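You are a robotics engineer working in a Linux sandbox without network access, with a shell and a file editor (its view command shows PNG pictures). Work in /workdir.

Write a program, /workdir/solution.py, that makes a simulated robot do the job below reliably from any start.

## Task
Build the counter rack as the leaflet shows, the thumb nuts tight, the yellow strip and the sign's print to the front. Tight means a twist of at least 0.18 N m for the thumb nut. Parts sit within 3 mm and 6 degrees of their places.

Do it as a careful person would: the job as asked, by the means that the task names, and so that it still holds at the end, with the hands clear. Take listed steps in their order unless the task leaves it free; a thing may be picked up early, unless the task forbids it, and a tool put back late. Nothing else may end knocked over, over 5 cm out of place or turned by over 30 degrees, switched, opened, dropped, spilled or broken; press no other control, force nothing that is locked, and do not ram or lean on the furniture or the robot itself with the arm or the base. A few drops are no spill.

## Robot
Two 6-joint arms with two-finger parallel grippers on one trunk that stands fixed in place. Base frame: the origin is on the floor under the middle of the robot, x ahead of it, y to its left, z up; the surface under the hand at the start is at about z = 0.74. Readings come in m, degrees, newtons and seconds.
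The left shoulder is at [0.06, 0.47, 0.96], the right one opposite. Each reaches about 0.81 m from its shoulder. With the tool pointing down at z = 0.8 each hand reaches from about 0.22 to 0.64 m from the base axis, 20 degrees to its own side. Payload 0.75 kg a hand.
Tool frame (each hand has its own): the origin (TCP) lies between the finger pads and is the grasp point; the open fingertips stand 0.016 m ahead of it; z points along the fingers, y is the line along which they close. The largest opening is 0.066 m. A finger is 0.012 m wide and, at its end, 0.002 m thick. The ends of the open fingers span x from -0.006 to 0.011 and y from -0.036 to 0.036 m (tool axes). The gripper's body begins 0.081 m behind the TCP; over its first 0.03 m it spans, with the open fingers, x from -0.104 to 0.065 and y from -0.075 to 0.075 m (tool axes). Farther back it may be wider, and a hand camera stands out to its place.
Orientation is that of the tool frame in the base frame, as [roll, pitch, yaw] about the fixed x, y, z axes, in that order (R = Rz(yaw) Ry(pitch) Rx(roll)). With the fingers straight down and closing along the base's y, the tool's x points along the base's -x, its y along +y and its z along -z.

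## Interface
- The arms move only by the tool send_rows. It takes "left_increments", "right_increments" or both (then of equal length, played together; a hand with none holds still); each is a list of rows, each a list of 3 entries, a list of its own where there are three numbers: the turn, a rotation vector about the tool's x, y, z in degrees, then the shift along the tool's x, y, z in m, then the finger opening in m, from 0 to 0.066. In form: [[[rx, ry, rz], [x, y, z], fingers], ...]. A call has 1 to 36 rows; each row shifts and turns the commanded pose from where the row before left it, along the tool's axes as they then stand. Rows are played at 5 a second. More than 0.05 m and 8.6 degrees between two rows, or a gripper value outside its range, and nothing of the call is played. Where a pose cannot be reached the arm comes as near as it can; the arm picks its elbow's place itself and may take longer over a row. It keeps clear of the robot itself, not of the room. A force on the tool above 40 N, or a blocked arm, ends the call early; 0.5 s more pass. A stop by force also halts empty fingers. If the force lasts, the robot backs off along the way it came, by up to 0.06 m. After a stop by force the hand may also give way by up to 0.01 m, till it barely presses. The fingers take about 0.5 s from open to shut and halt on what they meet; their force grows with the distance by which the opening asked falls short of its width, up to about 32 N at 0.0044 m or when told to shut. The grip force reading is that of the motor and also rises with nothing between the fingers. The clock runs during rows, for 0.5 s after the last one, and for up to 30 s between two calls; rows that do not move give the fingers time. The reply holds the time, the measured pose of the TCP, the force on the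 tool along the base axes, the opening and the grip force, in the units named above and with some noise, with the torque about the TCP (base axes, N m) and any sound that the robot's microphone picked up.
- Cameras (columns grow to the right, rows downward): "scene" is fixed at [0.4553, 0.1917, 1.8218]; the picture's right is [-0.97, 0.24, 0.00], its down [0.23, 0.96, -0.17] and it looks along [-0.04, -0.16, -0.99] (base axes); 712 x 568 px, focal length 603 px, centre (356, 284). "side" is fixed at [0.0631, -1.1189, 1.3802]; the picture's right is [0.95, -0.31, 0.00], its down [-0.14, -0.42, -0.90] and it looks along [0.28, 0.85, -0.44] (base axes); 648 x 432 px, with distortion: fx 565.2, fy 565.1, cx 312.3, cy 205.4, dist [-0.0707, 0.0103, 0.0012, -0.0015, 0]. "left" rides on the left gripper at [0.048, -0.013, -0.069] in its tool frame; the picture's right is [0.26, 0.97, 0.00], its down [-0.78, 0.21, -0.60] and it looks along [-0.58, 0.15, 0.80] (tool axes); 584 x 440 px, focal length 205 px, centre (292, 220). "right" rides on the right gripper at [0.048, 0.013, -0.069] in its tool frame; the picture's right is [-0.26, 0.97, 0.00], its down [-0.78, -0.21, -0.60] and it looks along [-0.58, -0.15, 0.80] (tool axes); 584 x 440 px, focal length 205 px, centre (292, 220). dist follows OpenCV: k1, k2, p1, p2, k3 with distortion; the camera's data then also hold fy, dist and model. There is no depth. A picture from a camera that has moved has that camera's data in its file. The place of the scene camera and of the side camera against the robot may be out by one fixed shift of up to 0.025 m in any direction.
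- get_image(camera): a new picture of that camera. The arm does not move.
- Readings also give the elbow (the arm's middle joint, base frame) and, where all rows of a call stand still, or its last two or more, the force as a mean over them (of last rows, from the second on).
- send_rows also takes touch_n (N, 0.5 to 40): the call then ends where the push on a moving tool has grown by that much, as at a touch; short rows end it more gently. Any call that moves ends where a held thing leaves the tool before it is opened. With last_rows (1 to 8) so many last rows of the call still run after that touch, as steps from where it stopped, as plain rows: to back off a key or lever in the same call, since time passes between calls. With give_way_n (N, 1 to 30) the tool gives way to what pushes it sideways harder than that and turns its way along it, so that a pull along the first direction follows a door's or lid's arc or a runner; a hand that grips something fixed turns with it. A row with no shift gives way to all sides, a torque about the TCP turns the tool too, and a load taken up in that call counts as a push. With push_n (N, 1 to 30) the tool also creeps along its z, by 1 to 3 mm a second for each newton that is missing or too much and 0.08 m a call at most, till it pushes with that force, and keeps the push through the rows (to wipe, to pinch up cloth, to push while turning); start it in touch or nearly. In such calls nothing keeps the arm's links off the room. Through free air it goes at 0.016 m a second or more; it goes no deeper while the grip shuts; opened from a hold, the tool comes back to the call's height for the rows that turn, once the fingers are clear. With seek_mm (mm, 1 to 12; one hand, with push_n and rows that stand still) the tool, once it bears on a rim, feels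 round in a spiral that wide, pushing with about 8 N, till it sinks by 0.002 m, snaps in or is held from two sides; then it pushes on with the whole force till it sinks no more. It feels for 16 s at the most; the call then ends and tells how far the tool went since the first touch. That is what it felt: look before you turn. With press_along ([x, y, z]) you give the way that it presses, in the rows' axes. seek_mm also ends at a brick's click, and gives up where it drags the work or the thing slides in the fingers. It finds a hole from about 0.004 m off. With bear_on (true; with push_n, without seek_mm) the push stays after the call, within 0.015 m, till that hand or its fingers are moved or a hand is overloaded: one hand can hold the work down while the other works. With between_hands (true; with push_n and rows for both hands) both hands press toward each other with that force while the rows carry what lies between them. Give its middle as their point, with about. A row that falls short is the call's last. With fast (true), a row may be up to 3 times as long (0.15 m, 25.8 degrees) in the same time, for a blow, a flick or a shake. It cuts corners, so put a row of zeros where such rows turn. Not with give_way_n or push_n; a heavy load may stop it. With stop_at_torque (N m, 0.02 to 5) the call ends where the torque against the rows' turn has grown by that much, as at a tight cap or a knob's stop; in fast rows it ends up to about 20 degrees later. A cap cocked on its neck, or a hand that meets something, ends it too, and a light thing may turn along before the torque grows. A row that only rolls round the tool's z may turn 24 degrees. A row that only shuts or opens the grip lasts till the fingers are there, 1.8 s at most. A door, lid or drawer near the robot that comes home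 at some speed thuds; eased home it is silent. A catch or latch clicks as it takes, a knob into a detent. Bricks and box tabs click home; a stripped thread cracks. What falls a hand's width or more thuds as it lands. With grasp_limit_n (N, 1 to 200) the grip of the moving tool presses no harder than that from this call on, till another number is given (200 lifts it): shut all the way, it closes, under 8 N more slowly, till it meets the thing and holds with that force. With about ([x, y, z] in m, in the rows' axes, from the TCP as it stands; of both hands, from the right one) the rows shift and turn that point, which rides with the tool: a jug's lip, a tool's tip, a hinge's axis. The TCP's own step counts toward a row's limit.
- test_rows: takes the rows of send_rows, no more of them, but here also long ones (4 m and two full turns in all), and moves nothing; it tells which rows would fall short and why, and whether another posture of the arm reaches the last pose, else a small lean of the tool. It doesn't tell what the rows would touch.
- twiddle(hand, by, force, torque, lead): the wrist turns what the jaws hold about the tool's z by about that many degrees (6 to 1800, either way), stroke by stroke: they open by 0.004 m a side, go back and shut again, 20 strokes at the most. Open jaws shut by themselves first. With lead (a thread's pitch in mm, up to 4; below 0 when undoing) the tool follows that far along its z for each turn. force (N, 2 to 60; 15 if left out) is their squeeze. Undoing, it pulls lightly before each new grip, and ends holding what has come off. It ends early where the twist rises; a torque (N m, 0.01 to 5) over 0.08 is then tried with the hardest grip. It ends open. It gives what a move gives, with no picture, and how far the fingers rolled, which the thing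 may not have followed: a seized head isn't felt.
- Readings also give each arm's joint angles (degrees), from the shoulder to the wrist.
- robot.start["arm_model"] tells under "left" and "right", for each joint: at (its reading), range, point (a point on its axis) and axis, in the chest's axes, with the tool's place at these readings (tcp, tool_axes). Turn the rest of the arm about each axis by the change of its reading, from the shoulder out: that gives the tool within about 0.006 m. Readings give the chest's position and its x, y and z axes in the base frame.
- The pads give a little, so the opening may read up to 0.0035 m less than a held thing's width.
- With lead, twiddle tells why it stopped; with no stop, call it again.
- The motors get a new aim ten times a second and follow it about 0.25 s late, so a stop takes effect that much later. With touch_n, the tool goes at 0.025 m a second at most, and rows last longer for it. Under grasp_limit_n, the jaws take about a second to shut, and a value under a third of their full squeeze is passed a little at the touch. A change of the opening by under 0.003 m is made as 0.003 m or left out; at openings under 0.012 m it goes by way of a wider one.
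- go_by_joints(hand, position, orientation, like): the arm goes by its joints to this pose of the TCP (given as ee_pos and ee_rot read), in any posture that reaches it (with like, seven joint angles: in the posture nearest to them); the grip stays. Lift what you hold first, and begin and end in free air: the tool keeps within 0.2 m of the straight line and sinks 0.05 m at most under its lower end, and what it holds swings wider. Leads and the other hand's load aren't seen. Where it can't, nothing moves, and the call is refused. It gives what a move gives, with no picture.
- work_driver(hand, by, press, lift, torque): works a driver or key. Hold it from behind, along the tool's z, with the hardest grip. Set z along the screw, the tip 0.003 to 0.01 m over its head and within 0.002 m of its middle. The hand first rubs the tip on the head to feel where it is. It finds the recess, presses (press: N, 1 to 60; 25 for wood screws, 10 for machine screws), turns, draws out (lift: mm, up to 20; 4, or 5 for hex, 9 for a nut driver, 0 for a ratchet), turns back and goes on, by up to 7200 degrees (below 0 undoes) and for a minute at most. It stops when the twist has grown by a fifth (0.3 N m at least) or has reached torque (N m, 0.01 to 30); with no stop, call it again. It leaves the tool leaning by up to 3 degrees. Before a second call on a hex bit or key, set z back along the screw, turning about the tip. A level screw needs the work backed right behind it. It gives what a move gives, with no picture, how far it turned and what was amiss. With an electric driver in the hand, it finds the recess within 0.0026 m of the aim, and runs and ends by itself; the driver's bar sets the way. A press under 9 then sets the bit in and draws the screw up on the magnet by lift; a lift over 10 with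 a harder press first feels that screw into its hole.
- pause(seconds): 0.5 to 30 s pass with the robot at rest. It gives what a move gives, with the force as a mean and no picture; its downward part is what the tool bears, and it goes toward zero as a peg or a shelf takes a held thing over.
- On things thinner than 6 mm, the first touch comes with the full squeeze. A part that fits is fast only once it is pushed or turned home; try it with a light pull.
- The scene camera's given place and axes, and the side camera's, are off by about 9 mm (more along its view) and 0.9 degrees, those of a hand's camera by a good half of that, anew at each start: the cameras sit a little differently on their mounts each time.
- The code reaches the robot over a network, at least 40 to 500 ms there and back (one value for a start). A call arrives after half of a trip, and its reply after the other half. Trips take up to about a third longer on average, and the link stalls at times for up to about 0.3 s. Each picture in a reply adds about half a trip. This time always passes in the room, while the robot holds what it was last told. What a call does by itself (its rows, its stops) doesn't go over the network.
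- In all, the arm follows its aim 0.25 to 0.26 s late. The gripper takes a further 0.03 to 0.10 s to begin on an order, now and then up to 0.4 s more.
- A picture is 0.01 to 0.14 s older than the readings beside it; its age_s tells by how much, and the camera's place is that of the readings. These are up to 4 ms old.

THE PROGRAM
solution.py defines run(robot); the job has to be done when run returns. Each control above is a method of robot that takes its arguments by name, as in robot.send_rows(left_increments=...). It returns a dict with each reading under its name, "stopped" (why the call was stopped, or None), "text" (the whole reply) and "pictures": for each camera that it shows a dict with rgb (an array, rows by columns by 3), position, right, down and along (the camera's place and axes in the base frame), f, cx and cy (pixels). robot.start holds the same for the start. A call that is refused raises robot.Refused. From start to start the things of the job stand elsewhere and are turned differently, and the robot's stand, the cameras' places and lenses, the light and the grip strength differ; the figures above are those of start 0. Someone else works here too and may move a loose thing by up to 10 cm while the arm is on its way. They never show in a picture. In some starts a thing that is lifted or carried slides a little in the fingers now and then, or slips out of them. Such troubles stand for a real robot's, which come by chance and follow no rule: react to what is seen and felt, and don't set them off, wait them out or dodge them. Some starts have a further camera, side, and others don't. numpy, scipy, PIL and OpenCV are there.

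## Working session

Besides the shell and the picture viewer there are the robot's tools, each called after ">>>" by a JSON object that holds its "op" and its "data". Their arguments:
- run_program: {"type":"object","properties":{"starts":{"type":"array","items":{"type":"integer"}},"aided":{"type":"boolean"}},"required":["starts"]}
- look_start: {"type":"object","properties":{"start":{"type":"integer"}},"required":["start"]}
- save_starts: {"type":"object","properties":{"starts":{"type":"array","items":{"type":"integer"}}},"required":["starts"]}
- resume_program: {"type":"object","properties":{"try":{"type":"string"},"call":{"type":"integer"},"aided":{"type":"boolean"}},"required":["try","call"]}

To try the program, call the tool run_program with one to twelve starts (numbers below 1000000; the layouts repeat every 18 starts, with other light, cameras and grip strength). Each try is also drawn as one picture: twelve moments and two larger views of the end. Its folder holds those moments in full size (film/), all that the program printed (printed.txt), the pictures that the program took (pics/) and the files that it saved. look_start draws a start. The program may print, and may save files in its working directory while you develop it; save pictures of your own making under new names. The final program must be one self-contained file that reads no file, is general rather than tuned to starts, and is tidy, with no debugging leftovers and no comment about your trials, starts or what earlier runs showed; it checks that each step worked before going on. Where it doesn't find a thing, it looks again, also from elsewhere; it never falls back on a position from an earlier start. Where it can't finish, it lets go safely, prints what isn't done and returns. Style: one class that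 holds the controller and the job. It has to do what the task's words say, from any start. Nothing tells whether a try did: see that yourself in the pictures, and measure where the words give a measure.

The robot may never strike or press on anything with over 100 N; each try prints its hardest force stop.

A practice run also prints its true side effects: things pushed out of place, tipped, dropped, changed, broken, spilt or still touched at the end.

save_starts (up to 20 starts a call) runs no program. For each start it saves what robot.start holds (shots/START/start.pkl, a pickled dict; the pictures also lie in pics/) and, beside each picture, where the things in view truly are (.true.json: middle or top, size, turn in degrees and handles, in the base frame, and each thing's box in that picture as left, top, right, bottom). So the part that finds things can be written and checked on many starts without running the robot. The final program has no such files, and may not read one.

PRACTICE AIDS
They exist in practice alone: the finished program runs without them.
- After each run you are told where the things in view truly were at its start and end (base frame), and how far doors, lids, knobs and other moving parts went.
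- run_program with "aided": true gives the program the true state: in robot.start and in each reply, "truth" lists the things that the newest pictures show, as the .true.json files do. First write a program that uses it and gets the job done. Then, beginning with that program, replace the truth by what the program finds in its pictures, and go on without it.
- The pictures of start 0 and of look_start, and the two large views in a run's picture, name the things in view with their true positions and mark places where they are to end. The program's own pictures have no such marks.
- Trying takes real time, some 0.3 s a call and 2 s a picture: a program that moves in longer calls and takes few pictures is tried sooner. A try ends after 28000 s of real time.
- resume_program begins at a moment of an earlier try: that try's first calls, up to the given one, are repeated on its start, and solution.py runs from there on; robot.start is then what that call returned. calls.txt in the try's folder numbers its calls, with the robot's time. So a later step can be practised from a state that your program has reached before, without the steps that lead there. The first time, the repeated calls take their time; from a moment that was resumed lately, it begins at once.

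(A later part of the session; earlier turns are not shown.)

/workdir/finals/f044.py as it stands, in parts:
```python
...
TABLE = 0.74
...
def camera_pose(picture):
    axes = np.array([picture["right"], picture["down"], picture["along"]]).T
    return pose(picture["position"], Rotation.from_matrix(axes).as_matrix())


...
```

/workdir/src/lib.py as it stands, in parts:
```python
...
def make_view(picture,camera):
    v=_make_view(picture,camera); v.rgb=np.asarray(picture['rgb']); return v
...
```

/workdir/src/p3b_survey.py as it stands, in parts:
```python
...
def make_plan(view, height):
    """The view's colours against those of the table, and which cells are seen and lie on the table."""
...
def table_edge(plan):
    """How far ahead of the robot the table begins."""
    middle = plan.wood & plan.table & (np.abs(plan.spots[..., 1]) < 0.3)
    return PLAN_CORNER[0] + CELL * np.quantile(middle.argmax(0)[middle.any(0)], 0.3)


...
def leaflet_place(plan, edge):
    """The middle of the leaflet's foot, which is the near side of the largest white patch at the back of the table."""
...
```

>>> {"op": "run_program", "data": {"starts": [224,225,226,227,228,229,230,231,232,233,234,235], "aided": false}}

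```text
start 224: the program ran to its end; ended at 1668 s after 663 calls; force stops 0; side effects: none; picture: runs/044_start224/film.png
truly, at the start (base frame, m): rack base middle [0.479, 0.029, 0.759], turned 100.0 degrees; top pan middle [0.459, 0.332, 0.751], turned 77.0 degrees; rack post middle [0.583, -0.171, 0.819], turned -90.0 degrees; rack post middle [0.583, -0.227, 0.819], turned -90.0 degrees; rack post middle [0.583, -0.283, 0.819], turned -90.0 degrees; rack post middle [0.583, -0.339, 0.819], turned -90.0 degrees; wire guard middle [0.608, 0.31, 0.779], turned -90.0 degrees; price sign middle [0.661, 0.31, 0.787], turned -90.0 degrees; thumb nut middle [0.498, -0.171, 0.765], turned 90.0 degrees; thumb nut middle [0.498, -0.227, 0.765], turned 90.0 degrees; thumb nut middle [0.498, -0.283, 0.765], turned 90.0 degrees; thumb nut middle [0.498, -0.339, 0.765], turned 90.0 degrees
truly, at the end (base frame, m): rack base middle [0.407, 0.008, 0.759], turned -91.0 degrees; top pan middle [0.408, 0.007, 0.892], turned -91.0 degrees; rack post middle [0.456, 0.102, 0.825], turned -34.0 degrees; rack post middle [0.36, 0.103, 0.825], turned -24.0 degrees; rack post middle [0.453, -0.087, 0.825], turned -131.0 degrees; rack post middle [0.358, -0.086, 0.825], turned -51.0 degrees; wire guard middle [0.339, 0.008, 0.785], turned -91.0 degrees; price sign middle [0.478, 0.006, 0.921], turned -91.0 degrees; thumb nut middle [0.453, -0.087, 0.899], turned -63.0 degrees; thumb nut middle [0.456, 0.102, 0.899], turned -66.0 degrees; thumb nut middle [0.36, 0.103, 0.899], turned -30.0 degrees; thumb nut middle [0.358, -0.086, 0.899], turned 152.0 degrees
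truly, parts that move: order box back bottom flap turns from 90 (shut) to 0 (open) degrees: 0 at the start, 0 to 0 on the way, 0 at the end; order box right bottom flap turns from 90 (shut) to 0 (open) degrees: -0 at the start, -0 to -0 on the way, -0 at the end; order box front bottom flap turns from 90 (shut) to 0 (open) degrees: 0 at the start, 0 to 0 on the way, 0 at the end
The rack is built.

start 225: the program ran to its end; ended at 1702 s after 715 calls; force stops 0; side effects: none; picture: runs/044_start225/film.png
truly, at the start (base frame, m): rack base middle [0.438, 0.13, 0.759], turned -90.0 degrees; top pan middle [0.366, 0.434, 0.751], turned -90.0 degrees; rack post middle [0.48, -0.074, 0.819], turned -94.0 degrees; rack post middle [0.476, -0.13, 0.819], turned -94.0 degrees; rack post middle [0.473, -0.186, 0.819], turned -94.0 degrees; rack post middle [0.469, -0.242, 0.819], turned -94.0 degrees; wire guard middle [0.522, 0.451, 0.779], turned -77.0 degrees; price sign middle [0.574, 0.463, 0.787], turned -77.0 degrees; thumb nut middle [0.395, -0.068, 0.765], turned 86.0 degrees; thumb nut middle [0.391, -0.124, 0.765], turned 86.0 degrees; thumb nut middle [0.388, -0.18, 0.765], turned 86.0 degrees; thumb nut middle [0.372, -0.262, 0.765], turned 53.0 degrees; post board middle [0.429, -0.155, 0.752], turned -94.0 degrees; sign board middle [0.546, 0.457, 0.757], turned -77.0 degrees; counter rack leaflet middle [0.748, 0.13, 0.873], turned -90.0 degrees
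truly, at the end (base frame, m): rack base middle [0.304, 0.105, 0.759], turned -89.0 degrees; top pan middle [0.304, 0.104, 0.892], turned -89.0 degrees; rack post middle [0.349, 0.201, 0.825], turned 113.0 degrees; rack post middle [0.254, 0.199, 0.825], turned 7.0 degrees; rack post middle [0.353, 0.011, 0.825], turned -119.0 degrees; rack post middle [0.258, 0.009, 0.825], turned -70.0 degrees; wire guard middle [0.236, 0.103, 0.785], turned -88.0 degrees; price sign middle [0.374, 0.106, 0.921], turned -89.0 degrees; thumb nut middle [0.353, 0.011, 0.899], turned -76.0 degrees; thumb nut middle [0.349, 0.201, 0.899], turned 13.0 degrees; thumb nut middle [0.254, 0.199, 0.899], turned -81.0 degrees; thumb nut middle [0.259, 0.009, 0.899], turned 98.0 degrees
The rack is built.

start 226: the program ran to its end; ended at 2663 s after 1026 calls; force stops 0; side effects: none; picture: runs/044_start226/film.png
truly, at the start (base frame, m): rack base middle [0.538, 0.08, 0.759], turned -90.0 degrees; top pan middle [0.454, 0.426, 0.751], turned -85.0 degrees; rack post middle [0.583, -0.121, 0.819], turned -90.0 degrees; rack post middle [0.583, -0.177, 0.819], turned -90.0 degrees; rack post middle [0.583, -0.233, 0.819], turned -90.0 degrees; rack post middle [0.583, -0.289, 0.819], turned -90.0 degrees; wire guard middle [0.605, 0.385, 0.779], turned -91.0 degrees; price sign middle [0.658, 0.384, 0.787], turned -91.0 degrees; thumb nut middle [0.509, -0.125, 0.765], turned -80.0 degrees; thumb nut middle [0.498, -0.177, 0.765], turned 90.0 degrees; thumb nut middle [0.498, -0.233, 0.765], turned 90.0 degrees; thumb nut middle [0.498, -0.289, 0.765], turned 90.0 degrees
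truly, at the end (base frame, m): rack base middle [0.399, 0.044, 0.759], turned -89.0 degrees; top pan middle [0.398, 0.044, 0.892], turned -90.0 degrees; rack post middle [0.445, 0.14, 0.825], turned -37.0 degrees; rack post middle [0.35, 0.139, 0.825], turned -44.0 degrees; rack post middle [0.448, -0.051, 0.825], turned -93.0 degrees; rack post middle [0.352, -0.052, 0.825], turned -38.0 degrees; wire guard middle [0.331, 0.043, 0.785], turned -89.0 degrees; price sign middle [0.469, 0.043, 0.921], turned -90.0 degrees; thumb nut middle [0.445, 0.14, 0.899], turned 83.0 degrees; thumb nut middle [0.35, 0.139, 0.899], turned 28.0 degrees; thumb nut middle [0.352, -0.052, 0.899], turned 106.0 degrees; thumb nut middle [0.448, -0.051, 0.899], turned 82.0 degrees
nut 3: the nut doesn't slip onto the stud
The rack is built.

start 227: the program ran to its end; ended at 1716 s after 691 calls; force stops 0; side effects: none; picture: runs/044_start227/film.png
truly, at the start (base frame, m): rack base middle [0.427, 0.042, 0.759], turned -81.0 degrees; top pan middle [0.43, 0.382, 0.751], turned -90.0 degrees; rack post middle [0.533, -0.171, 0.819], turned -90.0 degrees; rack post middle [0.533, -0.227, 0.819], turned -90.0 degrees; rack post middle [0.533, -0.283, 0.819], turned -90.0 degrees; rack post middle [0.533, -0.339, 0.819], turned -90.0 degrees; wire guard middle [0.569, 0.359, 0.779], turned -86.0 degrees; price sign middle [0.622, 0.363, 0.787], turned -86.0 degrees; thumb nut middle [0.465, -0.094, 0.755], turned -103.0 degrees; thumb nut middle [0.456, -0.203, 0.765], turned -153.0 degrees; thumb nut middle [0.446, -0.271, 0.765], turned -99.0 degrees; thumb nut middle [0.45, -0.352, 0.765], turned 78.0 degrees; post board middle [0.488, -0.255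, 0.752], turned -90.0 degrees; sign board middle [0.594, 0.361, 0.757], turned -86.0 degrees
truly, at the end (base frame, m): rack base middle [0.4, 0.013, 0.759], turned -90.0 degrees; top pan middle [0.4, 0.014, 0.892], turned -89.0 degrees; rack post middle [0.447, 0.108, 0.825], turned 0.0 degrees; rack post middle [0.352, 0.108, 0.825], turned -13.0 degrees; rack post middle [0.448, -0.081, 0.825], turned -144.0 degrees; rack post middle [0.352, -0.082, 0.825], turned -70.0 degrees; wire guard middle [0.33, 0.013, 0.785], turned -90.0 degrees; price sign middle [0.47, 0.015, 0.921], turned -90.0 degrees; thumb nut middle [0.448, -0.081, 0.899], turned -93.0 degrees; thumb nut middle [0.447, 0.108, 0.899], turned 5.0 degrees; thumb nut middle [0.353, 0.108, 0.899], turned -27.0 degrees; thumb nut middle [0.352, -0.082, 0.899], turned 139.0 degrees
The rack is built.

start 228: the program ran to its end; ended at 1540 s after 634 calls; force stops 0; side effects: none; picture: runs/044_start228/film.png
truly, at the start (base frame, m): rack base middle [0.488, 0.03, 0.759], turned -90.0 degrees; top pan middle [0.423, 0.391, 0.751], turned -86.0 degrees; rack post middle [0.533, -0.171, 0.819], turned -90.0 degrees; rack post middle [0.533, -0.227, 0.819], turned -90.0 degrees; rack post middle [0.533, -0.283, 0.819], turned -90.0 degrees; rack post middle [0.533, -0.339, 0.819], turned -90.0 degrees; wire guard middle [0.558, 0.31, 0.779], turned -90.0 degrees; price sign middle [0.611, 0.31, 0.787], turned -90.0 degrees; thumb nut middle [0.406, -0.144, 0.765], turned -22.0 degrees; thumb nut middle [0.447, -0.202, 0.765], turned -75.0 degrees; thumb nut middle [0.463, -0.274, 0.765], turned -175.0 degrees; thumb nut middle [0.456, -0.362, 0.765], turned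 25.0 degrees; post board middle [0.488, -0.255, 0.752], turned -90.0 degrees
truly, at the end (base frame, m): rack base middle [0.396, 0.011, 0.759], turned -90.0 degrees; top pan middle [0.396, 0.01, 0.892], turned -91.0 degrees; rack post middle [0.444, 0.106, 0.825], turned -1.0 degrees; rack post middle [0.349, 0.107, 0.825], turned -15.0 degrees; rack post middle [0.443, -0.083, 0.825], turned -129.0 degrees; rack post middle [0.347, -0.084, 0.825], turned -92.0 degrees; wire guard middle [0.327, 0.012, 0.785], turned -90.0 degrees; price sign middle [0.467, 0.01, 0.921], turned -91.0 degrees; thumb nut middle [0.349, 0.107, 0.899], turned 34.0 degrees; thumb nut middle [0.444, 0.106, 0.899], turned 82.0 degrees; thumb nut middle [0.347, -0.084, 0.899], turned -137.0 degrees; thumb nut middle [0.443, -0.083, 0.899], turned 22.0 degrees
The rack is built.

start 229: the program ran to its end; ended at 1722 s after 700 calls; force stops 0; side effects: none; picture: runs/044_start229/film.png
truly, at the start (base frame, m): rack base middle [0.538, 0.08, 0.759], turned -90.0 degrees; top pan middle [0.472, 0.362, 0.751], turned -90.0 degrees; rack post middle [0.583, -0.121, 0.819], turned -90.0 degrees; rack post middle [0.583, -0.177, 0.819], turned -90.0 degrees; rack post middle [0.583, -0.233, 0.819], turned -90.0 degrees; rack post middle [0.583, -0.289, 0.819], turned -90.0 degrees; wire guard middle [0.612, 0.375, 0.779], turned -91.0 degrees; price sign middle [0.665, 0.373, 0.787], turned -91.0 degrees; thumb nut middle [0.502, -0.101, 0.765], turned -42.0 degrees; thumb nut middle [0.487, -0.154, 0.765], turned 44.0 degrees; thumb nut middle [0.498, -0.233, 0.765], turned 90.0 degrees; thumb nut middle [0.498, -0.316, 0.765], turned 144.0 degrees
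truly, at the end (base frame, m): rack base middle [0.402, 0.047, 0.759], turned -90.0 degrees; top pan middle [0.401, 0.045, 0.892], turned -90.0 degrees; rack post middle [0.448, 0.142, 0.825], turned -38.0 degrees; rack post middle [0.354, 0.142, 0.825], turned -28.0 degrees; rack post middle [0.45, -0.049, 0.825], turned -109.0 degrees; rack post middle [0.354, -0.049, 0.825], turned -66.0 degrees; wire guard middle [0.334, 0.046, 0.785], turned -90.0 degrees; price sign middle [0.474, 0.045, 0.921], turned -90.0 degrees; thumb nut middle [0.448, 0.142, 0.899], turned 81.0 degrees; thumb nut middle [0.45, -0.049, 0.899], turned -109.0 degrees; thumb nut middle [0.354, 0.142, 0.899], turned -65.0 degrees; thumb nut middle [0.354, -0.049, 0.899], turned -154.0 degrees
truly, parts that move: order box back bottom flap turns from 90 (shut) to 0 (open) degrees: 0 at the start, 0 to 0 on the way, 0 at the end; order box right bottom flap turns from 90 (shut) to 0 (open) degrees: -0 at the start, -0 to -0 on the way, -0 at the end
The rack is built.

start 230: the program ran to its end; ended at 1642 s after 690 calls; force stops 0; side effects: none; picture: runs/044_start230/film.png
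truly, at the start (base frame, m): rack base middle [0.488, 0.13, 0.759], turned -90.0 degrees; top pan middle [0.421, 0.465, 0.751], turned -87.0 degrees; rack post middle [0.533, -0.071, 0.819], turned -90.0 degrees; rack post middle [0.533, -0.127, 0.819], turned -90.0 degrees; rack post middle [0.533, -0.183, 0.819], turned -90.0 degrees; rack post middle [0.533, -0.239, 0.819], turned -90.0 degrees; wire guard middle [0.554, 0.407, 0.779], turned -93.0 degrees; price sign middle [0.607, 0.404, 0.787], turned -93.0 degrees; thumb nut middle [0.45, -0.048, 0.765], turned 50.0 degrees; thumb nut middle [0.448, -0.127, 0.765], turned 90.0 degrees; thumb nut middle [0.448, -0.183, 0.765], turned 90.0 degrees; thumb nut middle [0.448, -0.239, 0.765], turned 90.0 degrees; sign board middle [0.579, 0.406, 0.757], turned -93.0 degrees; post board middle [0.488, -0.155, 0.752], turned -90.0 degrees
truly, at the end (base frame, m): rack base middle [0.35, 0.097, 0.759], turned -89.0 degrees; top pan middle [0.349, 0.096, 0.892], turned -89.0 degrees; rack post middle [0.396, 0.192, 0.825], turned 25.0 degrees; rack post middle [0.301, 0.191, 0.825], turned -13.0 degrees; rack post middle [0.399, 0.002, 0.825], turned -114.0 degrees; rack post middle [0.302, 0.002, 0.825], turned -67.0 degrees; wire guard middle [0.281, 0.096, 0.785], turned -89.0 degrees; price sign middle [0.42, 0.096, 0.921], turned -89.0 degrees; thumb nut middle [0.301, 0.191, 0.899], turned -38.0 degrees; thumb nut middle [0.396, 0.192, 0.899], turned 110.0 degrees; thumb nut middle [0.302, 0.002, 0.899], turned 149.0 degrees; thumb nut middle [0.399, 0.002, 0.899], turned 57.0 degrees
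sorting the nuts: the nut isn't where it was
The rack is built.

start 231: the program ran to its end; ended at 1622 s after 628 calls; force stops 0; side effects: none; picture: runs/044_start231/film.png
truly, at the start (base frame, m): rack base middle [0.459, 0.051, 0.759], turned -90.0 degrees; top pan middle [0.4, 0.39, 0.751], turned -98.0 degrees; rack post middle [0.533, -0.171, 0.819], turned -90.0 degrees; rack post middle [0.533, -0.227, 0.819], turned -90.0 degrees; rack post middle [0.533, -0.283, 0.819], turned -90.0 degrees; rack post middle [0.533, -0.339, 0.819], turned -90.0 degrees; wire guard middle [0.549, 0.312, 0.779], turned -91.0 degrees; price sign middle [0.602, 0.311, 0.787], turned -91.0 degrees; thumb nut middle [0.448, -0.171, 0.765], turned 90.0 degrees; thumb nut middle [0.448, -0.227, 0.765], turned 90.0 degrees; thumb nut middle [0.462, -0.292, 0.765], turned 34.0 degrees; thumb nut middle [0.448, -0.339, 0.765], turned 90.0 degrees; sign board middle [0.574, 0.312, 0.757], turned -91.0 degrees; post board middle [0.488, -0.255, 0.752], turned -90.0 degrees
truly, at the end (base frame, m): rack base middle [0.402, 0.012, 0.759], turned -90.0 degrees; top pan middle [0.403, 0.012, 0.892], turned -90.0 degrees; rack post middle [0.45, 0.107, 0.825], turned -1.0 degrees; rack post middle [0.354, 0.106, 0.825], turned -19.0 degrees; rack post middle [0.45, -0.082, 0.825], turned -67.0 degrees; rack post middle [0.354, -0.083, 0.825], turned -34.0 degrees; wire guard middle [0.332, 0.012, 0.785], turned -90.0 degrees; price sign middle [0.475, 0.012, 0.921], turned -90.0 degrees; thumb nut middle [0.45, -0.082, 0.899], turned -40.0 degrees; thumb nut middle [0.45, 0.107, 0.899], turned -6.0 degrees; thumb nut middle [0.354, 0.106, 0.899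], turned -80.0 degrees; thumb nut middle [0.354, -0.083, 0.899], turned 154.0 degrees
The rack is built.

start 232: the program ran to its end; ended at 1721 s after 708 calls; force stops 0; side effects: none; picture: runs/044_start232/film.png
truly, at the start (base frame, m): rack base middle [0.488, 0.03, 0.759], turned -90.0 degrees; top pan middle [0.401, 0.394, 0.751], turned -90.0 degrees; rack post middle [0.533, -0.171, 0.819], turned -90.0 degrees; rack post middle [0.533, -0.227, 0.819], turned -90.0 degrees; rack post middle [0.533, -0.283, 0.819], turned -90.0 degrees; rack post middle [0.533, -0.339, 0.819], turned -90.0 degrees; wire guard middle [0.555, 0.31, 0.779], turned -90.0 degrees; price sign middle [0.608, 0.31, 0.787], turned -90.0 degrees; thumb nut middle [0.448, -0.171, 0.765], turned 90.0 degrees; thumb nut middle [0.459, -0.217, 0.765], turned -172.0 degrees; thumb nut middle [0.457, -0.284, 0.765], turned 144.0 degrees; thumb nut middle [0.448, -0.339, 0.765], turned 90.0 degrees; sign board middle [0.58, 0.31, 0.757], turned -90.0 degrees
truly, at the end (base frame, m): rack base middle [0.395, 0.011, 0.759], turned -91.0 degrees; top pan middle [0.395, 0.01, 0.892], turned -91.0 degrees; rack post middle [0.444, 0.105, 0.825], turned -3.0 degrees; rack post middle [0.349, 0.106, 0.825], turned -23.0 degrees; rack post middle [0.441, -0.084, 0.825], turned -69.0 degrees; rack post middle [0.345, -0.083, 0.825], turned -57.0 degrees; wire guard middle [0.327, 0.012, 0.785], turned -91.0 degrees; price sign middle [0.466, 0.008, 0.921], turned -91.0 degrees; thumb nut middle [0.349, 0.106, 0.899], turned -53.0 degrees; thumb nut middle [0.444, 0.105, 0.899], turned -120.0 degrees; thumb nut middle [0.345, -0.083, 0.899], turned -173.0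 degrees; thumb nut middle [0.441, -0.084, 0.899], turned 155.0 degrees
nut 2: the nut isn't where it was
The rack is built.

start 233: the program ran to its end; ended at 1674 s after 751 calls; force stops 0; side effects: none; picture: runs/044_start233/film.png
truly, at the start (base frame, m): rack base middle [0.488, 0.03, 0.759], turned -90.0 degrees; top pan middle [0.416, 0.344, 0.751], turned -88.0 degrees; rack post middle [0.523, -0.179, 0.819], turned -91.0 degrees; rack post middle [0.523, -0.235, 0.819], turned -91.0 degrees; rack post middle [0.522, -0.291, 0.819], turned -91.0 degrees; rack post middle [0.522, -0.347, 0.819], turned -91.0 degrees; wire guard middle [0.581, 0.381, 0.779], turned -111.0 degrees; price sign middle [0.631, 0.361, 0.787], turned -111.0 degrees; thumb nut middle [0.427, -0.185, 0.765], turned -128.0 degrees; thumb nut middle [0.438, -0.234, 0.765], turned 89.0 degrees; thumb nut middle [0.437, -0.29, 0.765], turned 89.0 degrees; thumb nut middle [0.437, -0.346, 0.765], turned 89.0 degrees; post board middle [0.478, -0.262, 0.752], turned -91.0 degrees
truly, at the end (base frame, m): rack base middle [0.402, 0.006, 0.759], turned -90.0 degrees; top pan middle [0.403, 0.005, 0.892], turned -90.0 degrees; rack post middle [0.449, 0.101, 0.825], turned -2.0 degrees; rack post middle [0.355, 0.101, 0.825], turned -24.0 degrees; rack post middle [0.451, -0.089, 0.825], turned -51.0 degrees; rack post middle [0.355, -0.089, 0.825], turned -100.0 degrees; wire guard middle [0.335, 0.005, 0.785], turned -89.0 degrees; price sign middle [0.474, 0.005, 0.921], turned -90.0 degrees; thumb nut middle [0.451, -0.089, 0.899], turned 175.0 degrees; thumb nut middle [0.449, 0.101, 0.899], turned -65.0 degrees; thumb nut middle [0.355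, 0.101, 0.899], turned -61.0 degrees; thumb nut middle [0.355, -0.088, 0.899], turned 149.0 degrees
The rack is built.

start 234: the program ran to its end; ended at 38 s after 21 calls; force stops 0; side effects: none; picture: runs/044_start234/film.png
truly, at the start (base frame, m): rack base middle [0.438, 0.03, 0.759], turned -90.0 degrees; top pan middle [0.345, 0.331, 0.751], turned 97.0 degrees; rack post middle [0.483, -0.171, 0.819], turned -90.0 degrees; rack post middle [0.483, -0.227, 0.819], turned -90.0 degrees; rack post middle [0.483, -0.283, 0.819], turned -90.0 degrees; rack post middle [0.483, -0.339, 0.819], turned -90.0 degrees; wire guard middle [0.502, 0.315, 0.779], turned -97.0 degrees; price sign middle [0.554, 0.308, 0.787], turned -97.0 degrees; thumb nut middle [0.377, -0.127, 0.757], turned -148.0 degrees; thumb nut middle [0.398, -0.227, 0.765], turned 90.0 degrees; thumb nut middle [0.398, -0.283, 0.765], turned 90.0 degrees; thumb nut middle [0.359, -0.423, 0.755], turned 85.0 degrees; post board middle [0.438, -0.255, 0.752], turned -90.0 degrees; sign board middle [0.526, 0.312, 0.757], turned -97.0 degrees
truly, at the end (base frame, m): rack base middle [0.438, 0.03, 0.759], turned -90.0 degrees; top pan middle [0.345, 0.331, 0.751], turned 97.0 degrees; rack post middle [0.483, -0.171, 0.819], turned -90.0 degrees; rack post middle [0.483, -0.227, 0.819], turned -90.0 degrees; rack post middle [0.483, -0.283, 0.819], turned -90.0 degrees; rack post middle [0.483, -0.339, 0.819], turned -90.0 degrees; wire guard middle [0.502, 0.315, 0.779], turned -97.0 degrees; price sign middle [0.554, 0.308, 0.787], turned -97.0 degrees; thumb nut middle [0.377, -0.127, 0.757], turned -148.0 degrees; thumb nut middle [0.398, -0.227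, 0.765], turned 90.0 degrees; thumb nut middle [0.398, -0.283, 0.765], turned 90.0 degrees; thumb nut middle [0.359, -0.423, 0.755], turned 85.0 degrees
finding the parts: the left hand has no clear way
finding the parts: the left hand has no clear way
finding the parts: the left hand has no clear way
finding the parts: the left hand has no clear way
finding the parts: the left hand has no clear way
clearing the hands: the left hand has no clear way
clearing the hands: the left hand has no clear way
clearing the hands: the left hand has no clear way
clearing the hands: the left hand has no clear way
clearing the hands: the left hand has no clear way
Not done: finding the parts, sorting the nuts, the base, the guard, post 1, post 2, post 3, post 4, the top pan, nut 1, nut 2, nut 3, nut 4, the sign

start 235: the program ran to its end; ended at 1506 s after 654 calls; force stops 0; side effects: none; picture: runs/044_start235/film.png
truly, at the start (base frame, m): rack base middle [0.488, 0.03, 0.759], turned -90.0 degrees; top pan middle [0.409, 0.32, 0.751], turned -104.0 degrees; rack post middle [0.533, -0.171, 0.819], turned -90.0 degrees; rack post middle [0.533, -0.227, 0.819], turned -90.0 degrees; rack post middle [0.533, -0.283, 0.819], turned -90.0 degrees; rack post middle [0.533, -0.339, 0.819], turned -90.0 degrees; wire guard middle [0.558, 0.31, 0.779], turned -90.0 degrees; price sign middle [0.611, 0.31, 0.787], turned -90.0 degrees; thumb nut middle [0.468, -0.172, 0.765], turned -110.0 degrees; thumb nut middle [0.464, -0.222, 0.765], turned 63.0 degrees; thumb nut middle [0.448, -0.283, 0.765], turned 90.0 degrees; thumb nut middle [0.448, -0.339, 0.765], turned 90.0 degrees; post board middle [0.488, -0.255, 0.752], turned -90.0 degrees
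truly, at the end (base frame, m): rack base middle [0.405, 0.014, 0.759], turned -90.0 degrees; top pan middle [0.406, 0.013, 0.892], turned -90.0 degrees; rack post middle [0.453, 0.109, 0.825], turned -5.0 degrees; rack post middle [0.358, 0.109, 0.825], turned -21.0 degrees; rack post middle [0.452, -0.082, 0.825], turned -104.0 degrees; rack post middle [0.356, -0.081, 0.825], turned -62.0 degrees; wire guard middle [0.337, 0.013, 0.785], turned -90.0 degrees; price sign middle [0.477, 0.012, 0.921], turned -90.0 degrees; thumb nut middle [0.358, 0.109, 0.899], turned -178.0 degrees; thumb nut middle [0.453, 0.109, 0.899], turned -36.0 degrees; thumb nut middle [0.356, -0.081, 0.899], turned 143.0 degrees; thumb nut middle [0.452, -0.082, 0.899], turned 55.0 degrees
The rack is built.
```

```bash
cd /workdir; cat runs/044_start234/calls.txt | tr '\n' ';'; ls runs/044_start234/pics | tr '\n' ' '; cat src/p6_survey.py
```

```text
1 0.9 s go_by_joints;2 5.3 s send_rows;3 6.3 s go_by_joints;4 10.5 s send_rows;5 10.8 s get_image;6 16.5 s send_rows;7 17.9 s send_rows;8 19.4 s send_rows;9 20.8 s send_rows;10 22.3 s send_rows;11 23.6 s send_rows;12 25.1 s send_rows;13 26.5 s send_rows;14 28.1 s send_rows;15 29.4 s send_rows;16 30.9 s send_rows;17 32.3 s send_rows;18 33.8 s send_rows;19 35.2 s send_rows;20 36.7 s send_rows;21 38.1 s send_rows;000_left.json 000_left.png 000_right.json 000_right.png 000_scene.json 000_scene.png 000_side.json 000_side.png 007_scene.json 007_scene.png 
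    # ---------------------------------------------------------------- finding things

    def of_kind(self, kind):
        return [part for part in self.parts if part.kind == kind]

    def with_load(self, part):
        return [part] + [other for other in self.parts if other.carrier is part]

    def shift_parts(self, parts, change):
        for part in parts:
            part.place = change @ part.place

    def find(self, parts, view, doubt, swivel, guess=None, sway=0, least=0.45):
        """Fits resting parts as one to a view; they may be this far (mm, degrees) from where they are expected."""
        guess = parts[0].place if guess is None else guess
        basis = combined(spread(guess, pose(guess[:3, 3]), (doubt, doubt, 1.5), (0.2, 0.2, swivel)),
                         spread(guess, guess @ shift(z=0.012), 0, (sway, 0, 0)))
        if parts[0].kind in FLAT:
            basis = combined(basis, spread(guess, view.camera, *view.doubt))
        found = locate(target(view, joined(parts), guess, basis, self.others(view.hand, parts)))
        found.seen = found.count >= 8 and found.share >= (least if found.count >= 15 else 0.7)
        found.gone = found.share < 0.35 and found.count > 150 * found.share
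        if not found.seen:
            found.place, found.doubt = guess, basis
        found.change = found.place @ inverse(parts[0].place)
        return found

    def sight(self, parts, view, doubt, swivel):
        """Measures resting parts and takes along what they carry or are fitted to."""
        found, main = self.find(parts, view, doubt, swivel), parts[0]
        self.shift_parts(self.with_load(self.base if main is self.pan and main.carrier else main), found.change)
        return found

    def overhead(self):
        picture = self.picture("scene")
        fix, doubt = (np.eye(4), (12, 0.3)) if self.scene_fix is None else (self.scene_fix, (3, 0.3))
        view = make_view(picture, fix @ camera_pose(picture))
        view.hand, view.doubt = None, doubt
        return view

    def overviews(self):
        """Views of the table: from the scene camera, and then, if more are wanted, from each hand."""
        for hand in HANDS:
            self.park(hand)
        yield self.overhead()
        for hand in HANDS[::-1]:
            for side in (0.3, 0.05):
                if self.arms[hand].held is None:
                    self.travel(hand, pointing(hand, (0.36, side * SIDE[hand], 1.06), 0, 20 * DEG)
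                                @ turn(2, -SIDE[hand] * np.pi / 4), OPEN)
                    yield self.look(hand)
            self.park(hand)

    def search_flat(self, part, view, taken):
        """The best fit of a flat thing with its load to the rectangles in a view that are like it."""
        top = self.pan if part is self.base and self.pan.carrier else part
        contrast, step, edge = FLAT[top.kind]
        plan, half = make_plan(view, TABLE + top.place[2, 3] - part.place[2, 3] + edge), part.solids[0].half[:2]
        fits = []
        while len(fits) < 10 and not any_sure(fits):
            plan.table = plan.table if len(fits) < 6 else plan.seen
            place = best_rectangle(plan, contrast, step, half, taken)
            taken = taken + footprint(place, half)
            fits += [self.find(self.with_load(part), view, 5, 2, guess) for guess in (place, place @ turn(2, np.pi))]
        return fits

    def spot_flats(self, parts, view):
        """Looks for flat things where they were, and else all over the view; gives those that aren't found."""
        fits = [[self.find(self.with_load(part), view, 6, 2)] if part.place[2, 3] > TABLE / 2 else [] for part in parts]
        taken, missing = footprint(self.leaflet.place @ shift(y=0.15), (0.21, 0.15)), []
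        for part, options in sorted(zip(parts, fits), key=lambda pair: not any_sure(pair[1])):
            if not any_sure(options):
                options += self.search_flat(part, view, taken)
            best = max(options, key=lambda found: found.merit)
            if best.share < 0.55:
                missing.append(part)
                continue
            self.shift_parts(self.with_load(part), level(best.place, TABLE) @ inverse(part.place))
            part.examined, taken = False, taken + footprint(part.place, part.solids[0].half)
        return missing

    def floor_at(self, view, pixel, above):
        """The spot on the table or on a flat thing that has something this far above it at a pixel."""
        spots = [on_plane(view, pixel, TABLE + above) - above * UP]
        for part in self.parts:
            if part.kind in FLAT:
                plate = part.solids[0].half
                spot = on_plane(view, pixel, part.place[2, 3] + 2 * plate[2] + above) - above * UP
                if (np.abs(apply(inverse(part.place), spot)) < plate)[:2].all():
                    spots.append(spot)
        return max(spots, key=lambda spot: spot[2])

    def spot_nuts(self, view):
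        """Takes red patches of a nut's size that nothing known accounts for to be the missing nuts."""
        eye = view.camera[:3, 3]
        for area, pixel in red_spots(view):
            spot = self.floor_at(view, pixel, NECK_HEIGHT)
            middle = spot + NECK_HEIGHT * UP
            size = np.sqrt(area) * norm(middle - eye) / view.focal
            known = solids_of(self.of_kind("nut") + [self.sign, self.leaflet])
            on_table = view.hand or norm((self.table_top - spot)[:, :2]).min() < CELL
            if (len(self.of_kind("nut")) < 4 and 0.015 < size < 0.05 and on_table and reachable_spot(spot)
                    and all(norm(spot - other) > 0.015 for other in self.not_nuts)
                    and not hidden((middle + 0.02 * unit(middle - eye))[None], eye, known, 6 * MM)[0]):
                self.parts.append(make_part("nut", pose(spot)))

    def survey(self):
        """Finds the flat things with their loads, and the nuts that aren't known."""
        missing = [part for part in self.parts if part.kind in FLAT and part.carrier is None
                   and all(arm.held is not part for arm in self.arms.values())]
        self.parts = [part for part in self.parts if part.kind != "nut" or part.examined or part.carrier]
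        for view in self.overviews():
            if view.hand is None:
                plan = make_plan(view, TABLE)
                self.table_edge, self.table_spots = table_edge(plan), table_spots(plan)
                self.table_top = plan.spots[plan.table]
                self.leaflet.place = leaflet_place(plan, self.table_edge)
            missing = self.spot_flats(missing, view)
            self.spot_nuts(view)
            if not missing and len(self.of_kind("nut")) == 4:
                return
        self.not_nuts = []
        if missing:
            raise RuntimeError("the %s isn't found" % missing[0].kind)

    def get_bearings(self):
        """Surveys the table, calibrates the hands on the base, and the scene camera after them."""
        self.scene_fix = None
        self.survey()
        surveyed, rest = self.base.place, without(self.parts, [self.base])
        self.calibrate(self.base)
        found = self.find([self.base], self.overhead(), 3, 1, surveyed)
        if not found.seen:
            raise RuntimeError("the base has been moved")
        self.scene_fix = inverse(found.change)
        self.shift_parts(rest, self.base.place @ inverse(surveyed))
        self.survey()

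    def nearer_hand(self, part):
        return min(HANDS, key=lambda hand: norm(part.place[:3, 3] - SHOULDER[hand]))

    def close_look(self, part, span, lean, aside=0):
        """A view of a part from the hand that is nearer to it."""
        hand, middle = self.nearer_hand(part), apply(part.place, part.points.mean(0))
        self.make_room(hand, middle)
        self.travel(hand, self.vantage(hand, middle, span, 0, lean, self.with_load(part), aside), OPEN)
        return self.look(hand)

    def examine(self, part):
        """Takes a close look at a flat thing or the sign, to measure it and to tell its front from its rear."""
        if part.examined:
            return
        parts, view = self.with_load(part), self.close_look(part, 0.22, 32)
        found = max((self.find(parts, view, 6, 2, part.place @ turn(2, yaw)) for yaw in (0, np.pi)),
                    key=lambda option: option.merit)
        if not found.seen:
            raise RuntimeError("the %s isn't where it was" % part.kind)
        self.shift_parts(parts, found.change)
        part.examined = True

    def examine_nut(self, nut):
        """Looks at a nut from above and from the side to learn how it lies."""
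        if nut.examined:
            return
        views = [self.close_look(nut, 0.15, 8), self.close_look(nut, 0.15, 40, 50)]
        middle, options = apply(nut.place, (0, 0, NUT_HEIGHT / 2)), []
        spot = self.floor_at(views[0], project(views[0], middle), NUT_HEIGHT / 2)
        for guess in resting_poses(spot, NUT_RADIUS, NUT_HEIGHT):
            centre = pose(apply(guess, (0, 0, NUT_HEIGHT / 2)))
            turns = (8, 8, 12) if abs(guess[2, 2]) < 0.5 else (0.5, 0.5, 0)
            fits = [locate(target(view, nut.outline, guess, spread(guess, centre, (5, 5, 2.5), turns),
                                  self.others(view.hand, [nut]))) for view in views]
            axes = [found.place[:3, 2] for found in fits]
            options.append((sum(found.share for found in fits) - angle_between(*axes) - 0.1 * (turns[0] > 1),
                            blend(fits[0].place, fits[1].place, 0.5)))
        score, place = max(options, key=lambda option: option[0])
        if score < 0.9:
            self.parts = without(self.parts, [nut])
            self.not_nuts.append(nut.place[:3, 3])
            raise RuntimeError("a nut isn't where it was")
        nut.place, nut.examined = place, True
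```

View /workdir/runs/044_start234/film.png

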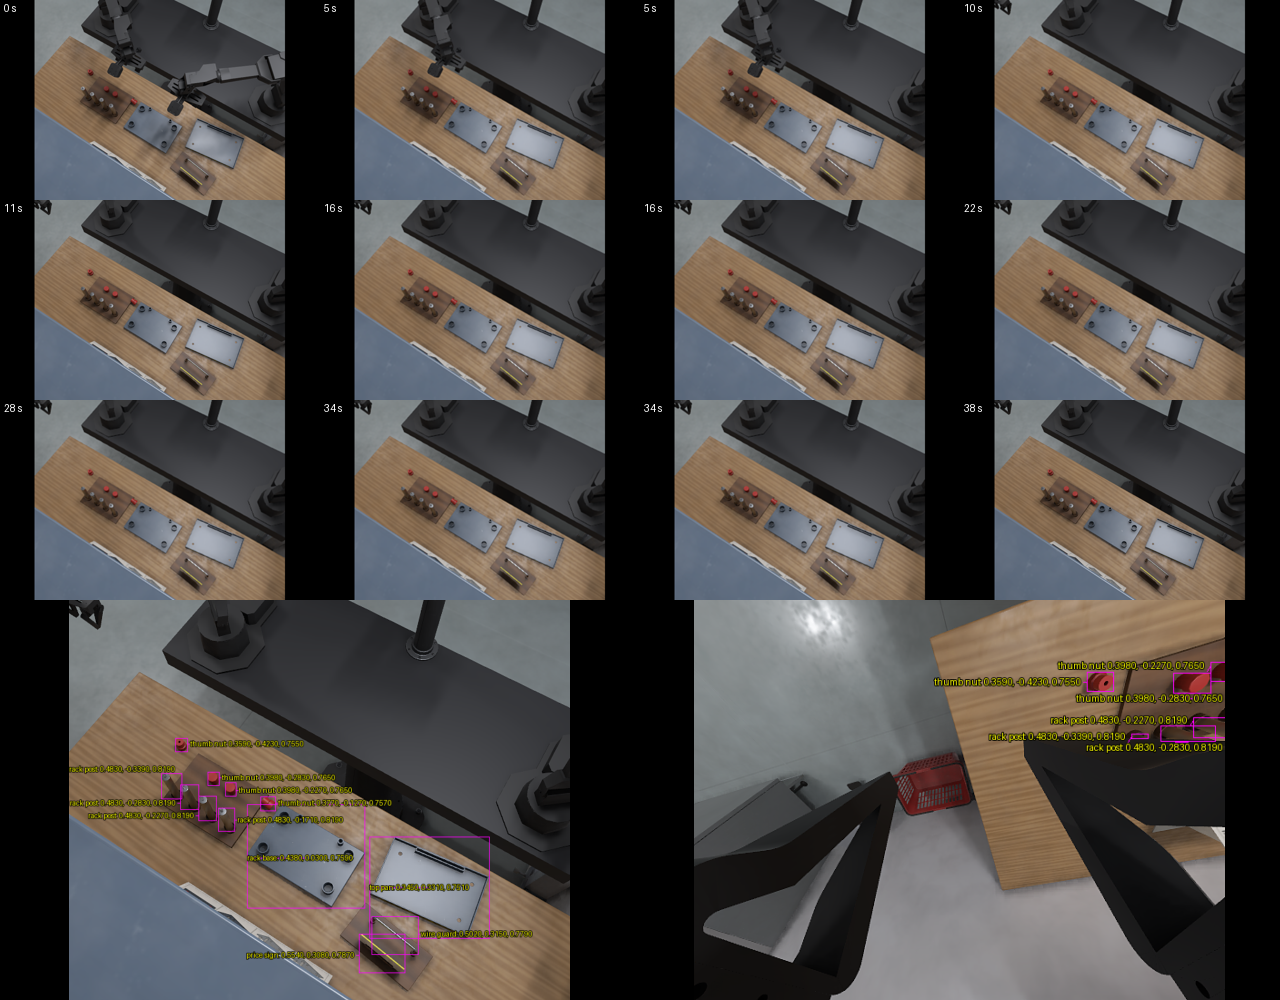

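>>> {"op": "save_starts", "data": {"starts": [234]}}

```text
shots/234: start.pkl, pics/000_scene.true.json, pics/000_right.true.json, pics/000_left.true.json, pics/000_side.true.json
```

```bash
cd /workdir; grep -n "def leaflet_place" -B42 -A22 src/p3b_survey.py; grep -n "WALL_SOLIDS *=" -B2 -A2 src/*.py; grep -n "leaflet" src/p[5-8]*.py | cut -c1-150; cat > tmp/lf.py <<'E'
exec(open('/workdir/src/lib.py').read())
from PIL import Image
def load(f):
    pic=dict(json.load(open(f[:-3]+'json'))); pic['rgb']=np.array(Image.open(f).convert('RGB')); return make_view(pic,camera_pose(pic))
v=load('/workdir/runs/044_start234/pics/007_scene.png'); plan=make_plan(v,TABLE); e=table_edge(plan)
print('camera',v.camera[:3,3],'edge',e,'leaflet',leaflet_place(plan,e)[:3,3], list(plan.__dict__))
E
python3 tmp/lf.py; grep -h -A3 leaflet shots/{0,234,108,126,144}/pics/*.true.json | head -20 | cut -c1-200
```

```text
96-    hole. All three are less blue than the pan, which shows how far the stud stands out over the hole's rim.
97-    """
98-    light, grey = ((view.tone @ contrast).astype(np.float32) for contrast in (BRIGHT - BLUE / 2, -BLUE))
99-    offsets, cells = disc_points(3.1 * MM, 0.12 * MM), disc_points(9 * MM, 0.45 * MM)
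100-    jut, strain = (POST_TOP - POST_SHOULDER - PAN_FLOOR) * UP, (norm(offsets) / 0.008) ** 2
101-
102-    def around(image, spots, radius):
103-        return sample(image, project(view, spots[:, None] + ring(np.zeros(3), radius * MM, ANY)[:, :3]))
104-
105-    holes = near - jut + offsets
106-    rims = (np.tanh(np.abs(around(light, holes, 4.2) - around(light, holes, 5.6)) / 0.15)
107-            + np.tanh((around(grey, holes, 3.6) - around(grey, holes, 6)) / 0.1))
108-    hole = holes[np.argmax(rims.mean(1) - strain)]
109-    tops, gap = hole + jut + offsets, on_plane(view, project(view, hole), near[2])
110-    grey -= np.median(around(grey, hole[None], 8))
111-    core, inner, outer = (around(light, tops, radius) for radius in (0.6, 1.6, 2.9))
112-    discs = np.tanh((inner - outer) / 0.15) + np.tanh(around(grey, tops, 1.6) / 0.06) / 2
113-    discs = discs.mean(1) - 3 * np.hstack([core, inner]).std(1) - strain
114-
115-    in_hole = norm(cells) < 4.3 * MM
116-    tones, metal = (sample(image, project(view, gap + cells[None]))[0] for image in (light, grey))
117-    tones = in_hole * (tones - tones[in_hole].mean()) / (tones[in_hole].std() + 1e-3)
118-    metal = ~in_hole * (metal < 0.35) * np.clip(3 * metal / max(np.quantile(metal[in_hole], 0.7), 0.02) - 1.35, -0.5, 1)
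119-    away, slant = gap + cells - tops[:, None], 1.3 * (gap - hole - jut)
120-    along = np.clip(away @ slant / (slant @ slant + 1e-9), 0, 1)
121-    stud = norm(away - along[..., None] * slant) < STUD_RADIUS
122-    signs = np.where(stud, -1, 1) * (norm(away) > 2.4 * MM)
123-    return tops[np.argmax(discs + (0.9 * signs @ tones + 4 * stud @ metal) / in_hole.sum())]
124-
125-
126-def table_edge(plan):
127-    """How far ahead of the robot the table begins."""
128-    middle = plan.wood & plan.table & (np.abs(plan.spots[..., 1]) < 0.3)
129-    return PLAN_CORNER[0] + CELL * np.quantile(middle.argmax(0)[middle.any(0)], 0.3)
130-
131-
132-def table_spots(plan):
133-    """Spots in a coarse grid that lie well within the table."""
134-    spots = plan.spots[::12, ::16][within_table(plan, 0.056)[::12, ::16]]
135-    return np.array([spot for spot in spots if reachable_spot(spot)])
136-
137-
138:def leaflet_place(plan, edge):
139-    """The middle of the leaflet's foot, which is the near side of the largest white patch at the back of the table."""
140-    white = plan.seen & (plan.tone @ BLUE > 0.15) & (plan.tone @ BRIGHT > 0) & (np.abs(plan.spots[..., 1]) < 0.45)
141-    white = cv2.dilate((white & (plan.spots[..., 0] > edge + 0.35)).astype(np.uint8), np.ones((3, 3), np.uint8))
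142-    spots = plan.spots[max(patches(white, 5), key=np.sum, default=white > 0)]
143-    if len(spots) * CELL ** 2 < 0.004:
144-        raise RuntimeError("the leaflet isn't found")
145-    foot = spots[spots[:, 0] < np.quantile(spots[:, 0], 0.02) + 0.03]
146-    return shift(foot[:, 0].min(), (foot[:, 1].min() + foot[:, 1].max()) / 2, TABLE) @ turn(2, -np.pi / 2)
147-
148-
149-def reachable_spot(spot):
150-    return min(norm((spot - shoulder)[:2]) for shoulder in SHOULDER.values()) < 0.75 and spot[0] > 0.15
151-
152-
153-# The base's state on the table is its x, y and heading.
154-FACING = -np.pi / 2
155-STUD_HANDS = ["left" if x < 0 else "right" for x, _ in SOCKETS]
156-
157-
158-def lying_at(state):
159-    return shift(state[0], state[1], TABLE) @ turn(2, state[2])
160-
src/p3_parts.py-60-               box((0.003, 0, -0.008), (0.016, 0.03, 0.024))]
src/p3_parts.py-61-TABLE_SOLIDS = [box((0.6, 0, TABLE - 0.052), (0.45, 1, 0.05))]
src/p3_parts.py:62:WALL_SOLIDS = [box((-0.82, 0, 0.4), (0.1, 1.5, 0.8))]
src/p3_parts.py-63-TRUNK_SOLIDS = ([box((-0.1, 0, 0.75), (0.28, 0.66, 0.1))]
src/p3_parts.py-64-                + [drum(*spot[:2], 0.8, 0.96, 0.08) for spot in SHOULDER.values()])
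src/p5_control.py:16:        self.base, self.pan, self.leaflet, post_board, sign_board = self.parts = [
src/p5_control.py:17:            make_part(kind, np.eye(4)) for kind in ("base", "pan", "leaflet", "post board", "sign board")]
src/p5_control.py:213:        return (TRUNK_SOLIDS + moved(self.leaflet.place, WALL_SOLIDS) + solids_of(without(self.parts, ignore))
src/p5_control.py:248:        for side, height in product((1, self.leaflet.place[1, 3] + 0.42), heights):
src/p6_survey.py:71:        taken, missing = footprint(self.leaflet.place @ shift(y=0.15), (0.21, 0.15)), []
src/p6_survey.py:101:            known = solids_of(self.of_kind("nut") + [self.sign, self.leaflet])
src/p6_survey.py:118:                self.leaflet.place = leaflet_place(plan, self.table_edge)
camera [0.7371 0.2849 2.1141] edge 0.252 leaflet [ 0.672 -0.06   0.74 ] ['tone', 'seen', 'wood', 'table', 'spots']
{"time_s": 0.0, "things": [{"name": "rack base", "centre": [0.438, 0.03, 0.759], "size": [0.25, 0.16, 0.038], "yaw": -90.0, "tilt": 0, "foot_top_z": [0.74, 0.778], "box": [61, 7, 317, 209]}, {"name": 
--
{"time_s": 0.0, "things": [{"name": "rack base", "centre": [0.438, 0.03, 0.759], "size": [0.25, 0.16, 0.038], "yaw": -90.0, "tilt": 0, "foot_top_z": [0.74, 0.778], "box": [347, 26, 550, 190]}, {"name"
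--
{"time_s": 0.0, "things": [{"name": "rack base", "centre": [0.438, 0.03, 0.759], "size": [0.25, 0.16, 0.038], "yaw": -90.0, "tilt": 0, "foot_top_z": [0.74, 0.778], "box": [229, 259, 407, 416]}, {"name
--
{"time_s": 0.0, "things": [{"name": "rack base", "centre": [0.438, 0.03, 0.759], "size": [0.25, 0.16, 0.038], "yaw": -90.0, "tilt": 0, "foot_top_z": [0.74, 0.778], "box": [266, 172, 379, 239]}, {"name
```

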